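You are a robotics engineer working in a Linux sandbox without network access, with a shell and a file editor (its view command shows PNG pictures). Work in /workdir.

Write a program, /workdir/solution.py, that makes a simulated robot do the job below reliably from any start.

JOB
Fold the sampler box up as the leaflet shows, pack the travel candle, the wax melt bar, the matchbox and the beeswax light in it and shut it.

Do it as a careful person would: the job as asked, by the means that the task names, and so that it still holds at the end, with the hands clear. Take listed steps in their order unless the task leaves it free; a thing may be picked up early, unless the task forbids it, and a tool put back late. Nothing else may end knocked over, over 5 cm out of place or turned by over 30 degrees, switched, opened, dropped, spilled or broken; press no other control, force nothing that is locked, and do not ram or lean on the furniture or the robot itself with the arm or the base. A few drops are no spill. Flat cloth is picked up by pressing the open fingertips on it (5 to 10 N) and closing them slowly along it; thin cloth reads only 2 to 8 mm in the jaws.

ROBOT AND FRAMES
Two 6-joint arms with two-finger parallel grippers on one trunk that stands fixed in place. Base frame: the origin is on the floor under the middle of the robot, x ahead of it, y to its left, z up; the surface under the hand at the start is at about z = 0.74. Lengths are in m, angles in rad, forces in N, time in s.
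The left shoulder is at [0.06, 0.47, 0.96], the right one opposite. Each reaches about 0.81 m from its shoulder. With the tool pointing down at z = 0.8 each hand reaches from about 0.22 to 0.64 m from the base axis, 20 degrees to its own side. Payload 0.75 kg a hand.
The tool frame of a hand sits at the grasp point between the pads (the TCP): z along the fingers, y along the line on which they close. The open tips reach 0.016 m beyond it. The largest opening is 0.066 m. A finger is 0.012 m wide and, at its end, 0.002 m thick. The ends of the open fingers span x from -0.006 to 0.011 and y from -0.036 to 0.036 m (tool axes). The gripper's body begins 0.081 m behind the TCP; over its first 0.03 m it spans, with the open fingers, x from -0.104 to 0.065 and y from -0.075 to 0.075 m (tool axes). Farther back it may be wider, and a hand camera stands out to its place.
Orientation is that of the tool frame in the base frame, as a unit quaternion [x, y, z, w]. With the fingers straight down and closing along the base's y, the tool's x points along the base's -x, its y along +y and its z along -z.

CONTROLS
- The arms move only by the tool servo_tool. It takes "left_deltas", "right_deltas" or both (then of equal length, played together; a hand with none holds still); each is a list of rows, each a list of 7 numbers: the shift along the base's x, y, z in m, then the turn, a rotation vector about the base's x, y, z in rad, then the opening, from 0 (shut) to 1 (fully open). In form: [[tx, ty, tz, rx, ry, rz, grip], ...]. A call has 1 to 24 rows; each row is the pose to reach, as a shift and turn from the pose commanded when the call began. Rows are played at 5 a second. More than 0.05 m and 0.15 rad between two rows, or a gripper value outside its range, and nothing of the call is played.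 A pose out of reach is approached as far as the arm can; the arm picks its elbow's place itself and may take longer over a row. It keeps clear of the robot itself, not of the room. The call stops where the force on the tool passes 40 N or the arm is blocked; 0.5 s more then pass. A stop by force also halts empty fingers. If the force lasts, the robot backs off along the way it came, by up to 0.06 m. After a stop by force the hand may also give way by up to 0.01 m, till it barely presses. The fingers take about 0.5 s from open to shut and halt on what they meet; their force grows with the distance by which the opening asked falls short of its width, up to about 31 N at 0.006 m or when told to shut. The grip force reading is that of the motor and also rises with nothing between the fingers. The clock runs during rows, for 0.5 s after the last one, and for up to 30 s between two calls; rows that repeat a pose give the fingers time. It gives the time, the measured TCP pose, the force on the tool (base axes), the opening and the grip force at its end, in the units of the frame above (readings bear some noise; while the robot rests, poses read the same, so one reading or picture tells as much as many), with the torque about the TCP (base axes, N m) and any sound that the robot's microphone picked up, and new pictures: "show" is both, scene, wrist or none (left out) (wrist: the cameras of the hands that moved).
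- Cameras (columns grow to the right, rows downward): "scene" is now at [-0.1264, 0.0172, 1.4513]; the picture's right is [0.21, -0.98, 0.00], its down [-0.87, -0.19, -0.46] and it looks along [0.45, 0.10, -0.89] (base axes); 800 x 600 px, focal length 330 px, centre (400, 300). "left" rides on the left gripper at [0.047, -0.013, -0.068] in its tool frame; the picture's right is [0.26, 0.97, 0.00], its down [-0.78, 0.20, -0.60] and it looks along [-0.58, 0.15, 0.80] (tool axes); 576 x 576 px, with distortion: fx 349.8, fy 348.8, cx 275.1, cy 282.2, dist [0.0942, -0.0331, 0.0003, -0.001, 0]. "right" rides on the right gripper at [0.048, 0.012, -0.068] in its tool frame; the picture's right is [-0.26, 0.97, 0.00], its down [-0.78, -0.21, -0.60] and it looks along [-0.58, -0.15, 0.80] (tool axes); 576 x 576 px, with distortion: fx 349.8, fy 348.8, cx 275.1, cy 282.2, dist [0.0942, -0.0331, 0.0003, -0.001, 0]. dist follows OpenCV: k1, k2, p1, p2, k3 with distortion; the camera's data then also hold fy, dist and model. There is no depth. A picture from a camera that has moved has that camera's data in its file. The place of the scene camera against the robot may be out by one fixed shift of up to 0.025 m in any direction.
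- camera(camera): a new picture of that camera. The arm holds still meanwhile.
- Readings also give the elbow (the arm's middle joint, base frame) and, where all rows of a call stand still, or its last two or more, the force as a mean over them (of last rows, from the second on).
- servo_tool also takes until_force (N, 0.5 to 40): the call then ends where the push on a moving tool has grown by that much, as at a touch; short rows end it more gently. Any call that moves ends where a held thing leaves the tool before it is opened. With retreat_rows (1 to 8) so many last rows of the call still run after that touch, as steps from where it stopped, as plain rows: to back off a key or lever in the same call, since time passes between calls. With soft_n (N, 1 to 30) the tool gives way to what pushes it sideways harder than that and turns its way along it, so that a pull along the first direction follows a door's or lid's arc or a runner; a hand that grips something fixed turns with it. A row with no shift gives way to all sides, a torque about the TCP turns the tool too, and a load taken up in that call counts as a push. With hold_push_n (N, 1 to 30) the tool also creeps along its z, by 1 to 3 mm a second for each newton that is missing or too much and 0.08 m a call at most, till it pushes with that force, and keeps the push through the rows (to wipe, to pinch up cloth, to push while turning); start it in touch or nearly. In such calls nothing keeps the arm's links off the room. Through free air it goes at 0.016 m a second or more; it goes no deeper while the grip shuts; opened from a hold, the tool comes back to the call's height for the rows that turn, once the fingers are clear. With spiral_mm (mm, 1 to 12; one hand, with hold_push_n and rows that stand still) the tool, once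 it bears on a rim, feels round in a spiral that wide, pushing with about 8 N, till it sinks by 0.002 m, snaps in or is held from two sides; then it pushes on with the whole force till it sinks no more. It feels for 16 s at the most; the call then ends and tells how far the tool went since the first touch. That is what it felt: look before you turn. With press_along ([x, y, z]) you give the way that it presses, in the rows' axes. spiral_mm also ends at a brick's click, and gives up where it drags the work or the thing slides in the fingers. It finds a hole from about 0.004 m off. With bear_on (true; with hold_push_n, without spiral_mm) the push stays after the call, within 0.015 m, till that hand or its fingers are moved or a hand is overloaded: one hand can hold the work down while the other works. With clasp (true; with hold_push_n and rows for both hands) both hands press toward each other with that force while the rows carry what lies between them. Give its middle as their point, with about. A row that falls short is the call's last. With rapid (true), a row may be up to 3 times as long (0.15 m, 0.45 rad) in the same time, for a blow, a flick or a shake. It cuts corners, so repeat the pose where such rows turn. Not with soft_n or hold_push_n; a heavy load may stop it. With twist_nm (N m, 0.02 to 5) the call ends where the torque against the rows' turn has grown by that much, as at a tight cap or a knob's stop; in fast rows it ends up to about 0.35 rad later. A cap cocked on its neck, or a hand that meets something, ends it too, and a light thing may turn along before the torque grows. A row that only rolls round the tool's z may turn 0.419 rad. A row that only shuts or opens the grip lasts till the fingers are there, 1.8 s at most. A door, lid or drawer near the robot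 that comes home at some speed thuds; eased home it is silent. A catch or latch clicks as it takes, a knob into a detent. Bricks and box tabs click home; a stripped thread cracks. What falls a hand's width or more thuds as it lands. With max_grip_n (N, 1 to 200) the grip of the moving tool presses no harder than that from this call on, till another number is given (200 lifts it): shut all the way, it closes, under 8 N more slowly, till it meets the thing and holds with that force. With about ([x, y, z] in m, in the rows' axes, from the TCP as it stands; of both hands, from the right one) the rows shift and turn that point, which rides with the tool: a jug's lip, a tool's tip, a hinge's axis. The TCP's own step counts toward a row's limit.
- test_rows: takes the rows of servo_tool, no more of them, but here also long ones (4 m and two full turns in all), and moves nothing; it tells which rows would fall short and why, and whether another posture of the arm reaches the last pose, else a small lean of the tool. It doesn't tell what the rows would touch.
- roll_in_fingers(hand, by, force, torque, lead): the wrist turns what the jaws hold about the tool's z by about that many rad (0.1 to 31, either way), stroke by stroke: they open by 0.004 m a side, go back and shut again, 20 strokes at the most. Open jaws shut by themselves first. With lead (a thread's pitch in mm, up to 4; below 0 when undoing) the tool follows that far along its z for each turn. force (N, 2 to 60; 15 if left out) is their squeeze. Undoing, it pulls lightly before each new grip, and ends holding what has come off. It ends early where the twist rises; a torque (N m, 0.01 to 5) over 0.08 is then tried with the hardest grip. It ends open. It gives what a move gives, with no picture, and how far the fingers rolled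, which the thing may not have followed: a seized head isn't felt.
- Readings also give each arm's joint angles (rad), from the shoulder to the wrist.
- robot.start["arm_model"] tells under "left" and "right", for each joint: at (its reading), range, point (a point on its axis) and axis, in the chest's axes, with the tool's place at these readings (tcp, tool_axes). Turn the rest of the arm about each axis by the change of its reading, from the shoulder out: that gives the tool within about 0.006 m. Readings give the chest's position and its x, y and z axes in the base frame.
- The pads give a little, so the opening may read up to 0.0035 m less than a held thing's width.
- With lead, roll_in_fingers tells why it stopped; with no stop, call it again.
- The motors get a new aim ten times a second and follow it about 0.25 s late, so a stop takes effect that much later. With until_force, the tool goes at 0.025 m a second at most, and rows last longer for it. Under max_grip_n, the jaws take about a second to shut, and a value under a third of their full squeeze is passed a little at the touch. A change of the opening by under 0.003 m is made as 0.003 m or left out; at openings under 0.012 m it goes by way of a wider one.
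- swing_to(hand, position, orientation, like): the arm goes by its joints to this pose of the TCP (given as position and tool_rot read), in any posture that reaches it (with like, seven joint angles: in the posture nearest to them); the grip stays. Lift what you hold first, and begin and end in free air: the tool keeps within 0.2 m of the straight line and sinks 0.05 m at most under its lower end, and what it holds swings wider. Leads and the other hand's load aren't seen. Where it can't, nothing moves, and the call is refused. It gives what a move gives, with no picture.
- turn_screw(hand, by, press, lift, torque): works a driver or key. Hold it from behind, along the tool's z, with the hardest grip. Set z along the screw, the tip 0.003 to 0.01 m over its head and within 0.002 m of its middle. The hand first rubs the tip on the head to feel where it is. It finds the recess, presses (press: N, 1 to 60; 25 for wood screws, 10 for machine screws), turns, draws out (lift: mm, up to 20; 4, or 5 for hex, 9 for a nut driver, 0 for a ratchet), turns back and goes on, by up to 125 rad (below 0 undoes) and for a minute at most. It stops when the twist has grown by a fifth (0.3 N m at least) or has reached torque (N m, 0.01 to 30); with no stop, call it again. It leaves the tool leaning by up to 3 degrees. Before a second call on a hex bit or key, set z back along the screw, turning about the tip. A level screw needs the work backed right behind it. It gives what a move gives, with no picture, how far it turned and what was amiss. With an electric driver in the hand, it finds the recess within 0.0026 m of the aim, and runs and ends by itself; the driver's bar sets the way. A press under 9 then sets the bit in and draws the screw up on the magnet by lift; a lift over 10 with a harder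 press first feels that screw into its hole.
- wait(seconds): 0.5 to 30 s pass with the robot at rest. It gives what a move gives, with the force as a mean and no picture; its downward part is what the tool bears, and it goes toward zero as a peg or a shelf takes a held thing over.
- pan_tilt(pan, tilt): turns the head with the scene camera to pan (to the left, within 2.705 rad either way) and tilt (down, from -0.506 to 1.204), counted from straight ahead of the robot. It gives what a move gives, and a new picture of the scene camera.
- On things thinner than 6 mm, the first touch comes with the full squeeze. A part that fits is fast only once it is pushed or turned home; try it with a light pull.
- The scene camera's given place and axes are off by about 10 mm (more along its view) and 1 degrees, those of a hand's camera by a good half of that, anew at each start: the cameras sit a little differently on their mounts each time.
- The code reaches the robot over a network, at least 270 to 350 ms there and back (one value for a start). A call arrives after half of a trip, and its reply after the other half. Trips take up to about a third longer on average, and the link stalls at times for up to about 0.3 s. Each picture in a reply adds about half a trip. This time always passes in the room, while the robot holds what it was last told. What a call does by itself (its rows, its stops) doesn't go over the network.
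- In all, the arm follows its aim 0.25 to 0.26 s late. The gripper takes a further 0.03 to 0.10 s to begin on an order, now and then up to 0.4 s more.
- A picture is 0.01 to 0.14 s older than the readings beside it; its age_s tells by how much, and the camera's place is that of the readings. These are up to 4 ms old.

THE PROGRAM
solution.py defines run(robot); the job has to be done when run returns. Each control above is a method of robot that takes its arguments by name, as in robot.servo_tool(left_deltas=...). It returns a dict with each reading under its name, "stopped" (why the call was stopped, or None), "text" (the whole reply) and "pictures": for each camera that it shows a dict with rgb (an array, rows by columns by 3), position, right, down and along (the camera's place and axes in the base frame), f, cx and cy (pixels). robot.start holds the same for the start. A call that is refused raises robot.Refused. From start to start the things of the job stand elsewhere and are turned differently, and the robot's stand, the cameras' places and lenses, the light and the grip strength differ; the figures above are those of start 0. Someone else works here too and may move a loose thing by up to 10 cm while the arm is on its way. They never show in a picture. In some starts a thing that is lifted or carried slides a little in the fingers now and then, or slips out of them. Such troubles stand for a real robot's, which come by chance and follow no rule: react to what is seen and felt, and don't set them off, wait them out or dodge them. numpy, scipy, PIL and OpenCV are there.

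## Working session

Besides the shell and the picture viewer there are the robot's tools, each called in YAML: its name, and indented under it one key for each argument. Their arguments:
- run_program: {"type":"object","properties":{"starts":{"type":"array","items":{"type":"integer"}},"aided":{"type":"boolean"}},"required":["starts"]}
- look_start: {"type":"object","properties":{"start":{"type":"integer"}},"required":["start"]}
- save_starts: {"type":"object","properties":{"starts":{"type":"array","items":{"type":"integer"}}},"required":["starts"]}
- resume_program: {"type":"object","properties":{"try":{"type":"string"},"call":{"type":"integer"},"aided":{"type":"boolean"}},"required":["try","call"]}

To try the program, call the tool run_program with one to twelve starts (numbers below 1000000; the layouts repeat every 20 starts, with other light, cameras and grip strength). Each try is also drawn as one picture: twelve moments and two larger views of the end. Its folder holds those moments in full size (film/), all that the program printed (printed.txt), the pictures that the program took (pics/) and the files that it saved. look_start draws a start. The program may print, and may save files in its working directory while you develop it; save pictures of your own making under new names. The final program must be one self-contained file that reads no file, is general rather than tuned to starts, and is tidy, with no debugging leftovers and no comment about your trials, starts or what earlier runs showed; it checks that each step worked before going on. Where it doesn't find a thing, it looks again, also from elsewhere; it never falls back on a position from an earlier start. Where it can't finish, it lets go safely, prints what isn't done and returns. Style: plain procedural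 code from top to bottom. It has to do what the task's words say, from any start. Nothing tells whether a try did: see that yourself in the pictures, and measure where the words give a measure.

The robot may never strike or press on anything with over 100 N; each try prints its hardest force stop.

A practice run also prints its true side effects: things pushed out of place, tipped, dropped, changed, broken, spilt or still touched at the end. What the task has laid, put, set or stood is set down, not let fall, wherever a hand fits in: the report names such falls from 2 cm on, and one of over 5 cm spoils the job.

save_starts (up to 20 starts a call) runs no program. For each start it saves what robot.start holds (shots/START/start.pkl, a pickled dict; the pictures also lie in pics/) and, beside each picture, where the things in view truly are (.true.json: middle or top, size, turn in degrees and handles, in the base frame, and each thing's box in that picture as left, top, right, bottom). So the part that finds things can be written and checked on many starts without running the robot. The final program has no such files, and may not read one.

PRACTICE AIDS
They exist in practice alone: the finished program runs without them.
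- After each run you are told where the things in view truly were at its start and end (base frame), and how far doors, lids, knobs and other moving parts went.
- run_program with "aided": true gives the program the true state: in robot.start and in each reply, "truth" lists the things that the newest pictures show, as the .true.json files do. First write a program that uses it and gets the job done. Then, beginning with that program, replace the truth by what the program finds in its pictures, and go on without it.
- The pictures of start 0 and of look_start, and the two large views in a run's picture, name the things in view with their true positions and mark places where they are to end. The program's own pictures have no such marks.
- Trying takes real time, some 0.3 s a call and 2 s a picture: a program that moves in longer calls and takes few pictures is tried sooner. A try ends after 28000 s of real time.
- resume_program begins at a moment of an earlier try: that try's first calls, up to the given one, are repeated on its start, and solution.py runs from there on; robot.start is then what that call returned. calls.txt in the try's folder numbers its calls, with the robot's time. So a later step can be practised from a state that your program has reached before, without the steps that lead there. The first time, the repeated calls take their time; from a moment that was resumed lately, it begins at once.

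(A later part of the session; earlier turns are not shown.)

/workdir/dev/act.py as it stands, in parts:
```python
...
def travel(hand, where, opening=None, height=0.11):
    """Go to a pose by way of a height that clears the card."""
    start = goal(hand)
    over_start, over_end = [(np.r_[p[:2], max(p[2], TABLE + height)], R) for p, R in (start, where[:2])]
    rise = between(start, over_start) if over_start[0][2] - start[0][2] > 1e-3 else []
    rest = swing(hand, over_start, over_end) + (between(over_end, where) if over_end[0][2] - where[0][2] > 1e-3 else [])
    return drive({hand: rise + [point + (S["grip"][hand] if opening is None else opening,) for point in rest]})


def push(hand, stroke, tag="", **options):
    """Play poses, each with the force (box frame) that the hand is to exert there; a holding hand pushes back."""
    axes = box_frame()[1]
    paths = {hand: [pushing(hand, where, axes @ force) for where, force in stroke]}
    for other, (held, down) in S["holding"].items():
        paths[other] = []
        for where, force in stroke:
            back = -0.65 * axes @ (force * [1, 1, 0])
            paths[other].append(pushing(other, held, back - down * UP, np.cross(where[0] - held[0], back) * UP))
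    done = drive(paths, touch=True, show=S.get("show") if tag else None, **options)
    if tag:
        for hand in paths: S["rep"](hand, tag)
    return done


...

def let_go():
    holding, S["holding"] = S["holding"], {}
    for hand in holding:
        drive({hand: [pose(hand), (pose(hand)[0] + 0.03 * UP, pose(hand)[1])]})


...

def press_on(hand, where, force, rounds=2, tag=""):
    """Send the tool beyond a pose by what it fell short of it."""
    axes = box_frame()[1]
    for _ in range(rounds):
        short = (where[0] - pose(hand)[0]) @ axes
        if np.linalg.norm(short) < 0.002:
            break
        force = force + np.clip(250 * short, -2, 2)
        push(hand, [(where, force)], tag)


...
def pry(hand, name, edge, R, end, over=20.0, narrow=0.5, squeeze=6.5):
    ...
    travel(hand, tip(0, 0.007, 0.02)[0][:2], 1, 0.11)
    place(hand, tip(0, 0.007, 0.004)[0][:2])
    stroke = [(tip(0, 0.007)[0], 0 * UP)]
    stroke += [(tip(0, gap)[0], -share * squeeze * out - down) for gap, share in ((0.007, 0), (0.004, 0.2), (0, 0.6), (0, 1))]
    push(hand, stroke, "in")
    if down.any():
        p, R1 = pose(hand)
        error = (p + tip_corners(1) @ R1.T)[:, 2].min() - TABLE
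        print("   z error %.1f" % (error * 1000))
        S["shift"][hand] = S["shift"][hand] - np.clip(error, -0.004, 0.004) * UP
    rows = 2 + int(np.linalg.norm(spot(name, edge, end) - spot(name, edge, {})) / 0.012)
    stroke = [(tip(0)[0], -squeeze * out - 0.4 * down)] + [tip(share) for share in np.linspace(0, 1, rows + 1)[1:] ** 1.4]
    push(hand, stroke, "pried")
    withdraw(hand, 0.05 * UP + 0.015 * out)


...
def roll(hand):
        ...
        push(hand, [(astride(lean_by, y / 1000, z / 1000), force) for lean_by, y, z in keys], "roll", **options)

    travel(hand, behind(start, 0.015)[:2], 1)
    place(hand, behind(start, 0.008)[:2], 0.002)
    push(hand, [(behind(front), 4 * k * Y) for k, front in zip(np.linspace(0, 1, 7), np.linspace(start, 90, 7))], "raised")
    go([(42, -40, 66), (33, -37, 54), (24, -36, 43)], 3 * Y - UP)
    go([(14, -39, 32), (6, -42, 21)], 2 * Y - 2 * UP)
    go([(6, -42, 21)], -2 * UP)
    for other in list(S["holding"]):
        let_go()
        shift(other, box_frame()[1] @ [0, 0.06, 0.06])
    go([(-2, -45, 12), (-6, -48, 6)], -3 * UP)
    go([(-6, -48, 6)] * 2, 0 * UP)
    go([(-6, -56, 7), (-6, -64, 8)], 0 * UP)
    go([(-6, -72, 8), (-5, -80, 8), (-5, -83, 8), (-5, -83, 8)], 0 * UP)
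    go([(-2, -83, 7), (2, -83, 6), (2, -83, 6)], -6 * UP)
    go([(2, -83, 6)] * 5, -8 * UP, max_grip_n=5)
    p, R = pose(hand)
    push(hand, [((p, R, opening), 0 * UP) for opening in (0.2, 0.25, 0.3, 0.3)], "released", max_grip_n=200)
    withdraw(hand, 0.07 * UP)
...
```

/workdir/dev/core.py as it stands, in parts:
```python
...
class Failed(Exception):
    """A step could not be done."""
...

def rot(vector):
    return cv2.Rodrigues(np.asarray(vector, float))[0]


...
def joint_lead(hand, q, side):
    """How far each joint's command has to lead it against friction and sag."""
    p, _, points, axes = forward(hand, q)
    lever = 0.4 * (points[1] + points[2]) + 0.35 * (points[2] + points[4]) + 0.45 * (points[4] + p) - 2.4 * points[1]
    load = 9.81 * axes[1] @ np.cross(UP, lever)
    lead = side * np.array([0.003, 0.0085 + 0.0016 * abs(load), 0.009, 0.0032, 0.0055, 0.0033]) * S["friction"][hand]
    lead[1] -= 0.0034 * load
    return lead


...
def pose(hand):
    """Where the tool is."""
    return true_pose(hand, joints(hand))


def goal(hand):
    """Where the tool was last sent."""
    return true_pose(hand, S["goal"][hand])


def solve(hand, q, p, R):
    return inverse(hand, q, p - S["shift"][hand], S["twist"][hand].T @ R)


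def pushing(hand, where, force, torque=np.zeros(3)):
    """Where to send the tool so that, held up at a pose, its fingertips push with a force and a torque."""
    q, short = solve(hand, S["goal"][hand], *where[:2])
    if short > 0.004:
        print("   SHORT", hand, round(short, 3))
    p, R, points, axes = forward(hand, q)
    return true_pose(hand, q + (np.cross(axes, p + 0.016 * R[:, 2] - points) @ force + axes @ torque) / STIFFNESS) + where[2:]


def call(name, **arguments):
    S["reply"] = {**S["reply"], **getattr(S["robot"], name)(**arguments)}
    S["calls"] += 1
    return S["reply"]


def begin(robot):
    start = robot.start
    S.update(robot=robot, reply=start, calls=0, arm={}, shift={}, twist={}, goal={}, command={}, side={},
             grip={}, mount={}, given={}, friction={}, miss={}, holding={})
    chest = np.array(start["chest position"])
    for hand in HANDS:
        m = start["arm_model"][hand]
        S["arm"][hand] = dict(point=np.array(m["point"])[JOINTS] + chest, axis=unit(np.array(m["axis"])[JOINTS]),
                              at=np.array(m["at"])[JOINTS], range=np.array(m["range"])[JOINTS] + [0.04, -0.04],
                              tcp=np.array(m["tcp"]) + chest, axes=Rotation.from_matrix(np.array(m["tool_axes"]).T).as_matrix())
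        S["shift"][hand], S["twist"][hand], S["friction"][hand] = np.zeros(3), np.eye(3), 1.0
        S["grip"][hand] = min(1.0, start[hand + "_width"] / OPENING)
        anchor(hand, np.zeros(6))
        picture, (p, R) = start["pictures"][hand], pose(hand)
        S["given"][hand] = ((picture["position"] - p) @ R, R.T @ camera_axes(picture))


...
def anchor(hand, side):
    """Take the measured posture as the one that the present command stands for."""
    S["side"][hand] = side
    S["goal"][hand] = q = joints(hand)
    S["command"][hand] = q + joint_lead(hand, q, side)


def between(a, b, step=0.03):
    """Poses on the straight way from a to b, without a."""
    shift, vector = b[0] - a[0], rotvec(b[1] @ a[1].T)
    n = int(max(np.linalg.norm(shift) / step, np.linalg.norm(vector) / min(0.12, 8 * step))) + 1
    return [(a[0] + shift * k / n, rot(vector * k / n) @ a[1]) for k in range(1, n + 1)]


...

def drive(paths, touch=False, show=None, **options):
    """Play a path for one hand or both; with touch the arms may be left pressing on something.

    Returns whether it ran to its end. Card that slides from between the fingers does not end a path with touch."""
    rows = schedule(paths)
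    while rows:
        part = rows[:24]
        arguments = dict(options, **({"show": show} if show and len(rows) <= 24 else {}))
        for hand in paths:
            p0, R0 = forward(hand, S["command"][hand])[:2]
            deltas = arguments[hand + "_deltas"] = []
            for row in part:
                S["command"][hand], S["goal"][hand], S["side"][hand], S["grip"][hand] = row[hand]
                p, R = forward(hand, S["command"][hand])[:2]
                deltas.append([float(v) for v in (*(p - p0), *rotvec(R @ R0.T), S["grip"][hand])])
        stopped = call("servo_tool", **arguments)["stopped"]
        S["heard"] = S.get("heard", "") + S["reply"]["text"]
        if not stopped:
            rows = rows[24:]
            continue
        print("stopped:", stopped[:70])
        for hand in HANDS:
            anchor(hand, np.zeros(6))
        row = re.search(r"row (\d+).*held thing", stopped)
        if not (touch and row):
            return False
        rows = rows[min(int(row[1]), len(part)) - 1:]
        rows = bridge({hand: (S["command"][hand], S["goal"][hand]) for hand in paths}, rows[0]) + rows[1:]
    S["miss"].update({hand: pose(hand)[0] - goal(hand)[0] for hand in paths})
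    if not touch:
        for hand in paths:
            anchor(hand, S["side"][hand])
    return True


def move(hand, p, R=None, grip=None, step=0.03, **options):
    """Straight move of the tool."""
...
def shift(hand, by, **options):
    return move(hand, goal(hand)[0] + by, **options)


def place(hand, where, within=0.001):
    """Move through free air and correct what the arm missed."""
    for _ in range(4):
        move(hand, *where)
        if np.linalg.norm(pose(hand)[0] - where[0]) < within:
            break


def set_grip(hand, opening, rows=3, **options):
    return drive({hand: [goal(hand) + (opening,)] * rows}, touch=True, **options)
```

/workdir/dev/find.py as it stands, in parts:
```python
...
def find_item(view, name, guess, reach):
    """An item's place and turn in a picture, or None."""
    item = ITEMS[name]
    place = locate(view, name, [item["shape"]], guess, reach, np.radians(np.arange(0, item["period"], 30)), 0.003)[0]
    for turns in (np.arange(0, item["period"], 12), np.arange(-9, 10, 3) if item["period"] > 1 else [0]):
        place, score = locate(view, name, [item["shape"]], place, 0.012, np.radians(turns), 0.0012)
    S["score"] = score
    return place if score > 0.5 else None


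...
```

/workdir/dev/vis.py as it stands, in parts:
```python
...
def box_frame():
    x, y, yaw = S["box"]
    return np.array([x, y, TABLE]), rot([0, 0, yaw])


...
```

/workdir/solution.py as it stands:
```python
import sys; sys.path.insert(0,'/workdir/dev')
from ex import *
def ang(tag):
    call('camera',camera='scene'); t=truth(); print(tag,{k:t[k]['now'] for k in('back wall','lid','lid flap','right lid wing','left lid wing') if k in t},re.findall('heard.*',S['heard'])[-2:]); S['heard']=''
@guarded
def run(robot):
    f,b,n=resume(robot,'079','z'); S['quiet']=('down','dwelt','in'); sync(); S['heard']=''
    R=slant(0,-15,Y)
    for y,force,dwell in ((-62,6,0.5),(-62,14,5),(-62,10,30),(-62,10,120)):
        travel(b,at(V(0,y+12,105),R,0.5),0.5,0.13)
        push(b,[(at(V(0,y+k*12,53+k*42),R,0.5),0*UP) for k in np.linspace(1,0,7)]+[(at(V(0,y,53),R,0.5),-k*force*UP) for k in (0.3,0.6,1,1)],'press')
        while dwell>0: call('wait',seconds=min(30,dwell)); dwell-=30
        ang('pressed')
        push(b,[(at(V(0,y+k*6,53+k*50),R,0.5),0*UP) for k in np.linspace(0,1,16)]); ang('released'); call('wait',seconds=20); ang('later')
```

View /workdir/pics/m.png

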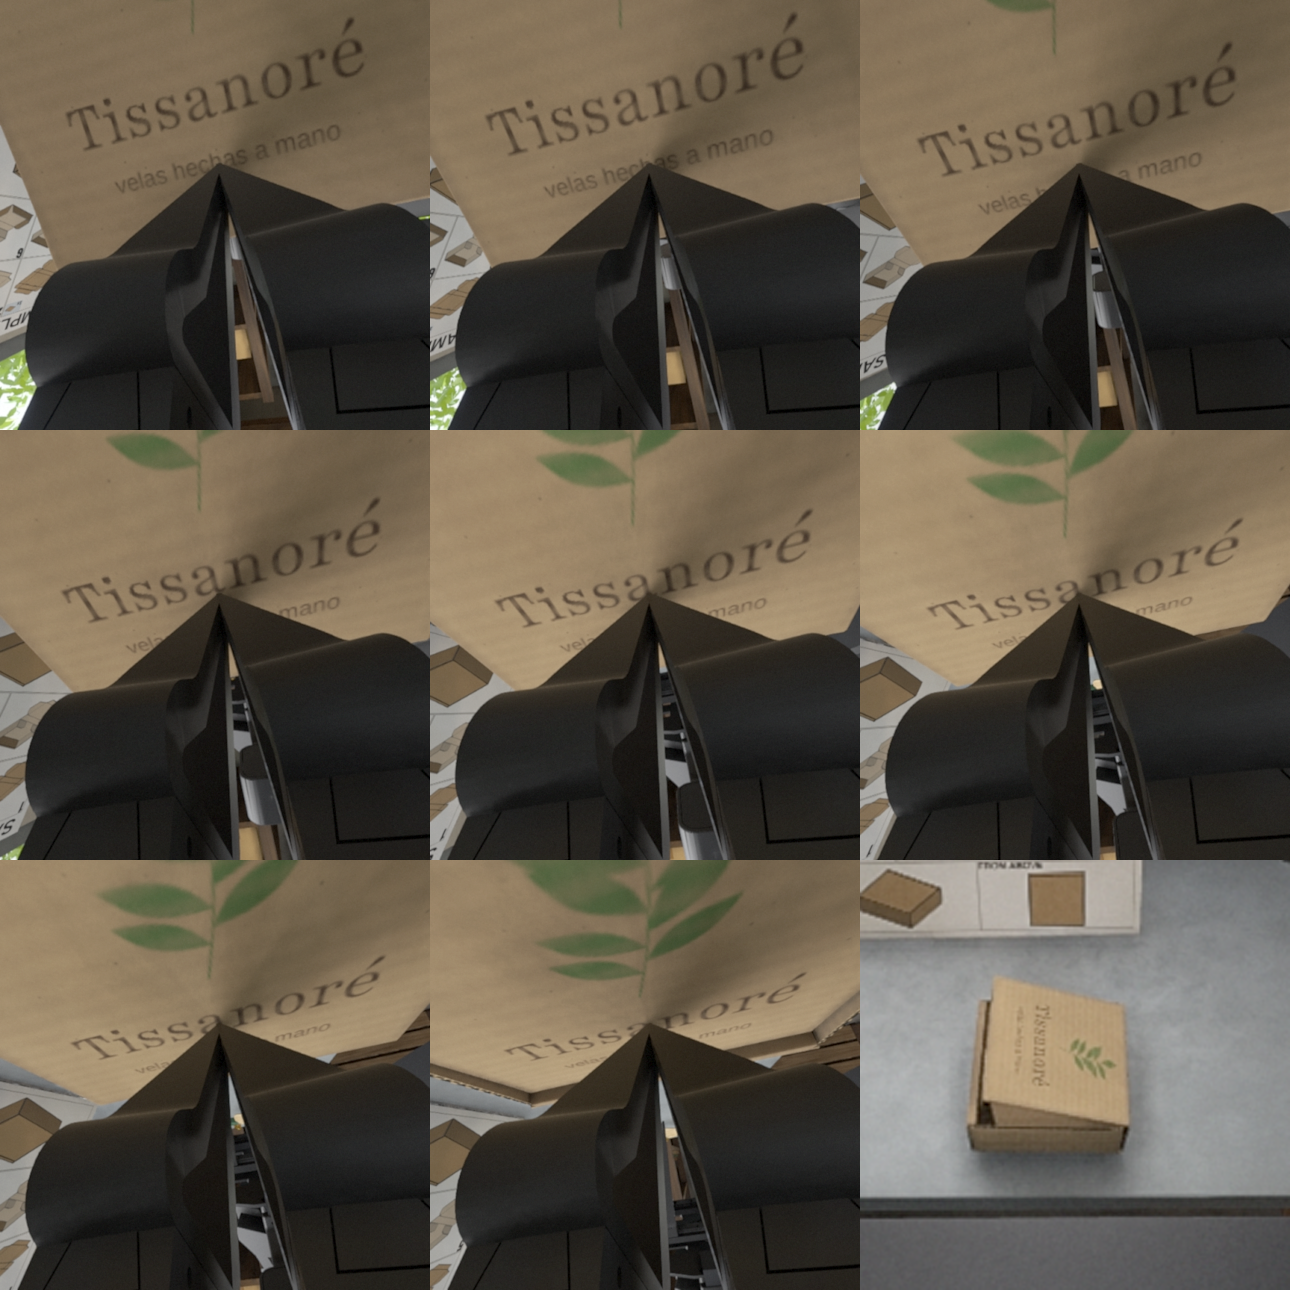

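```bash
cd /workdir; mkdir -p dev/old2 && cp dev/*.py dev/old2/ && python3 - <<'E'
import re
src=''
for f in ('core','vis','find','act','items'):
    s=open(f'dev/{f}.py').read()
    s=re.sub(r'^from (core|vis|find|act) import \*\n','\n',s,flags=re.M)
    src+=s.rstrip('\n')+'\n'
def sub(a,b,cnt=1):
    global src
    assert src.count(a)>=1,a
    if cnt: assert src.count(a)==cnt,(a,src.count(a))
    src=src.replace(a,b)
def cut(name):
    global src
    m=re.search(r'^def '+name+r'\(.*?(?=^\S)',src+'X',flags=re.M|re.S); 
    m=re.search(r'^def '+name+r'\(.*?\n\n\n',src,flags=re.M|re.S); src=src[:m.start()]+src[m.end():]
src=''.join(l for l in src.splitlines(True) if not l.rstrip().endswith('# dev') and not re.match(r'\s*S\["(rep|note|spied)"\]\(',l) and 'S["score"]' not in l)
sub('''    q, short = solve(hand, S["goal"][hand], *where[:2])
    if short > 0.004:
        print("   SHORT", hand, round(short, 3))
''','''    q = solve(hand, S["goal"][hand], *where[:2])[0]
''')
sub('''    S["calls"] += 1
''','''    S["clicks"] += S["reply"]["text"].count("click")
''')
sub('''    S.update(robot=robot, reply=start, calls=0, arm={}, shift={}, twist={}, goal={}, command={}, side={},
             grip={}, mount={}, given={}, friction={}, miss={}, holding={})''','''    S.update(robot=robot, reply=start, clicks=0, arm={}, shift={}, twist={}, goal={}, command={}, side={}, grip={},
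             mount={}, given={}, holding={}, load=None, table={}, scene=np.zeros(6), items={}, angles={}, box=np.zeros(3))''')
sub(''' * S["friction"][hand]''','')
sub('''S["shift"][hand], S["twist"][hand], S["friction"][hand] = np.zeros(3), np.eye(3), 1.0''','''S["shift"][hand], S["twist"][hand] = np.zeros(3), np.eye(3)''')
sub('def drive(paths, touch=False, show=None, **options):','def drive(paths, touch=False, **options):')
sub('''    Returns whether it ran to its end. Card that slides from between the fingers does not end a path with touch."""''','''    Card that slides from between the fingers does not end a path with touch; any other stop is a failure."""''')
sub('''        part = rows[:24]
        arguments = dict(options, **({"show": show} if show and len(rows) <= 24 else {}))
''','''        part, arguments = rows[:24], dict(options)
''')
sub('''        S["heard"] = S.get("heard", "") + S["reply"]["text"]
''','')
sub('''        print("stopped:", stopped[:70])
''','')
sub('''        if not (touch and row):
            return False
''','''        if not (touch and row):
            raise Failed(f"the move was stopped: {stopped}")
''')
sub('''    S["miss"].update({hand: pose(hand)[0] - goal(hand)[0] for hand in paths})
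''','')
sub('''            anchor(hand, S["side"][hand])
    return True
''','''            anchor(hand, S["side"][hand])
''')
cut('move'); cut('shift'); cut('press_on')
sub('''        move(hand, *where)
''','''        drive({hand: between(goal(hand), where)})
''')
sub('''def set_grip(hand, opening, rows=3, **options):
    return drive({hand: [goal(hand) + (opening,)] * rows}, touch=True, **options)''','''def shut_fingers(hand, force):
    drive({hand: [goal(hand) + (0,)] * 5}, touch=True, max_grip_n=force)''')
src=re.sub(r'set_grip\(hand, 0, 5, max_grip_n=(\d+)\)',r'shut_fingers(hand, \1)',src)
sub('''    return drive({hand: rise + [point''','''    drive({hand: rise + [point''')
sub('def push(hand, stroke, tag="", **options):','def push(hand, stroke, **options):')
sub('''    done = drive(paths, touch=True, show=S.get("show") if tag else None, **options)
    if tag:
        for hand in paths: S["rep"](hand, tag)
    return done
''','''    drive(paths, touch=True, **options)
''')
src=re.sub(r', "(in|pried|swept|ear|stood|top|inner|roll|raised|released|lifted|eased)"(?=(\)\n|, \*\*options|, max_grip))','',src)
sub('''        print("   z error %.1f" % (error * 1000))
        S["shift"][hand] = S["shift"][hand] - np.clip(error, -0.004, 0.004) * UP''','''        S["shift"][hand] = S["shift"][hand] - min(error, 0.004) * (error > -0.0045) * UP''')
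sub('''    for other in list(S["holding"]):
        let_go()
        shift(other, box_frame()[1] @ [0, 0.06, 0.06])
''','''    let_go(mm(0, 60, 90))
''')
sub('''def let_go():
    holding, S["holding"] = S["holding"], {}
    for hand in holding:
        drive({hand: [pose(hand), (pose(hand)[0] + 0.03 * UP, pose(hand)[1])]})
''','''def let_go(way=0.04 * UP):
    """Lift the holding hand off the card and draw it away (box frame)."""
    holding, S["holding"] = S["holding"], {}
    for hand in holding:
        p, R = pose(hand)
        drive({hand: [(p, R), (p + 0.02 * UP, R), (p + box_frame()[1] @ way, R)]})
''')
sub('''def rot(vector):''','''def mm(*values):
    return np.array(values) / 1000


def rot(vector):''')
open('dev/main.py','w').write(src)
E
grep -n '^def \|^# ---' dev/main.py | awk -F'[:(]' '{printf "%s:%s; ",$1,$2}'; grep -n 'push(' dev/main.py | cut -c1-170; grep -l 'drag(' runs/*/solution.py | tr '\n' ' '
```

```text
24:# ---------------------------------------------------------------- geometry; 26:def unit; 31:def mm; 35:def rot; 39:def rotvec; 43:def turn; 47:def wrap; 51:def tool; 58:# ---------------------------------------------------------------- arms; 60:def shoulder; 64:def forward; 77:def inverse; 91:def joint_lead; 101:def joints; 108:def true_pose; 113:def pose; 118:def goal; 123:def solve; 127:def pushing; 134:def call; 140:def begin; 157:def camera_axes; 161:def anchor; 168:def between; 175:def plan; 192:def bridge; 203:def schedule; 213:def drive; 243:def place; 251:def shut_fingers; 255:# ---------------------------------------------------------------- cameras; 257:def project; 269:def make_view; 277:def sample; 281:def normals; 290:def peak; 299:def finger_outline; 313:def fit_mount; 341:def block; 353:def arm_parts; 364:def flatten; 373:def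 mark_arms; 387:def add_tones; 404:def likeness; 418:def corrected; 424:def hand_view; 441:def scene_view; 448:# ---------------------------------------------------------------- the box; 456:def make_panels; 487:def make_edges; 507:def box_frame; 512:def fold; 523:def hidden; 538:def visible_edges; 563:def edge_score; 578:def fit_box; 613:def family; 622:def prism; 626:def panel_corners; 630:def agreement; 641:def scan_angles; 659:def share_found; 663:def read_box; 681:def look; 685:# ---------------------------------------------------------------- finding things; 687:def ring; 701:def shadow; 710:def paint; 718:def locate; 732:def find_item; 741:def box_parts; 747:def find_box; 754:def table_map; 764:# ---------------------------------------------------------------- moves in the box frame; 769:def slant; 774:def lean; 780:def tip_corners; 785:def at; 796:def spot; 803:def outward; 808:def polar; 813:def swing; 831:def travel; 840:def push; 852:def hold; 861:def let_go; 869:def withdraw; 876:def pad; 884:def pry; 916:def sweep; 934:def swing_ear; 955:def drag; 980:def raise_front; 1001:def roll; 1034:def fork; 1041:def clamp; 1054:def unclamp; 1060:def carry; 1072:def lift_lid; 1092:def lid_tip; 1101:# ---------------------------------------------------------------- the things to pack; 1108:def side_of; 1112:def own; 1117:def park; 1123:def step_aside; 1133:def survey; 1144:def on_map; 1149:def grasps; 1170:def choose_grasp; 1184:def spy; 1195:def holds; 1199:def pick; 1228:def release; 1235:def set_down; 1244:def slot; 1250:def is_packed; 1255:def pack; 840:def push(hand, stroke, **options):
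857:    push(hand, [(at(point, R, opening), 0 * UP), (at(point, R, opening), -force * UP)])
872:    push(hand, [((p + box_frame()[1] @ way * share, R), 0 * UP) for share in (0, 0.4, 1)])
905:    push(hand, stroke)
912:    push(hand, stroke)
928:    push(hand, stroke + [(tip(end), stroke[-1][1] - k * press * UP) for k in (0.3, 0.6, 1)])
930:    push(hand, [(tip(end), 0 * UP), (tip(end - 15), 0 * UP)])
948:        push(hand, [(fork(angle, side), 0 * UP) for angle in part])
951:    push(hand, [(fork(angle, side), 0 * UP) for angle in np.linspace(end, back, 6)])
959:    push(hand, [(at(point, R, 1), 0 * UP), (at(point, R, 1), -force * UP), (at(point, R, 1), -force * UP)])
994:    push(hand, stroke)
995:    push(hand, [(behind(np.interp(angle, (30, 90), (0.016, 0.022)), 90, angle), 2 * Y + 3 * polar(Y, -angle)) for angle in np.linspace(top + 8, 90, 6)])
996:    push(hand, [(behind(0.024 + 0.00025 * inner, 90, 97, inner), 2.5 * Y - 5 * UP) for inner in (5, 15, 25, 35, 45)])
1014:        push(hand, [(astride(lean_by, y / 1000, z / 1000), force) for lean_by, y, z in keys], **options)
1018:    push(hand, [(behind(front), 4 * k * Y) for k, front in zip(np.linspace(0, 1, 7), np.linspace(start, 90, 7))])
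1030:    push(hand, [((p, R, opening), 0 * UP) for opening in (0.2, 0.25, 0.3, 0.3)], max_grip_n=200)
1050:        push(hand, [((p, R), -share * force * UP) for share in (0, 0.5, 1)])
1085:    push(hand, [(grip(angle), min(2.5, angle / 2) * polar(Y, angle)) for angle in np.linspace(start, end, 14)])
1088:    push(hand, [(grip(angle), 0 * UP) for angle in np.linspace(end, rest, 6)])
runs/016_start2/solution.py runs/017_start2/solution.py runs/019_start2/solution.py runs/033_start2/solution.py runs/035_start2/solution.py 
```

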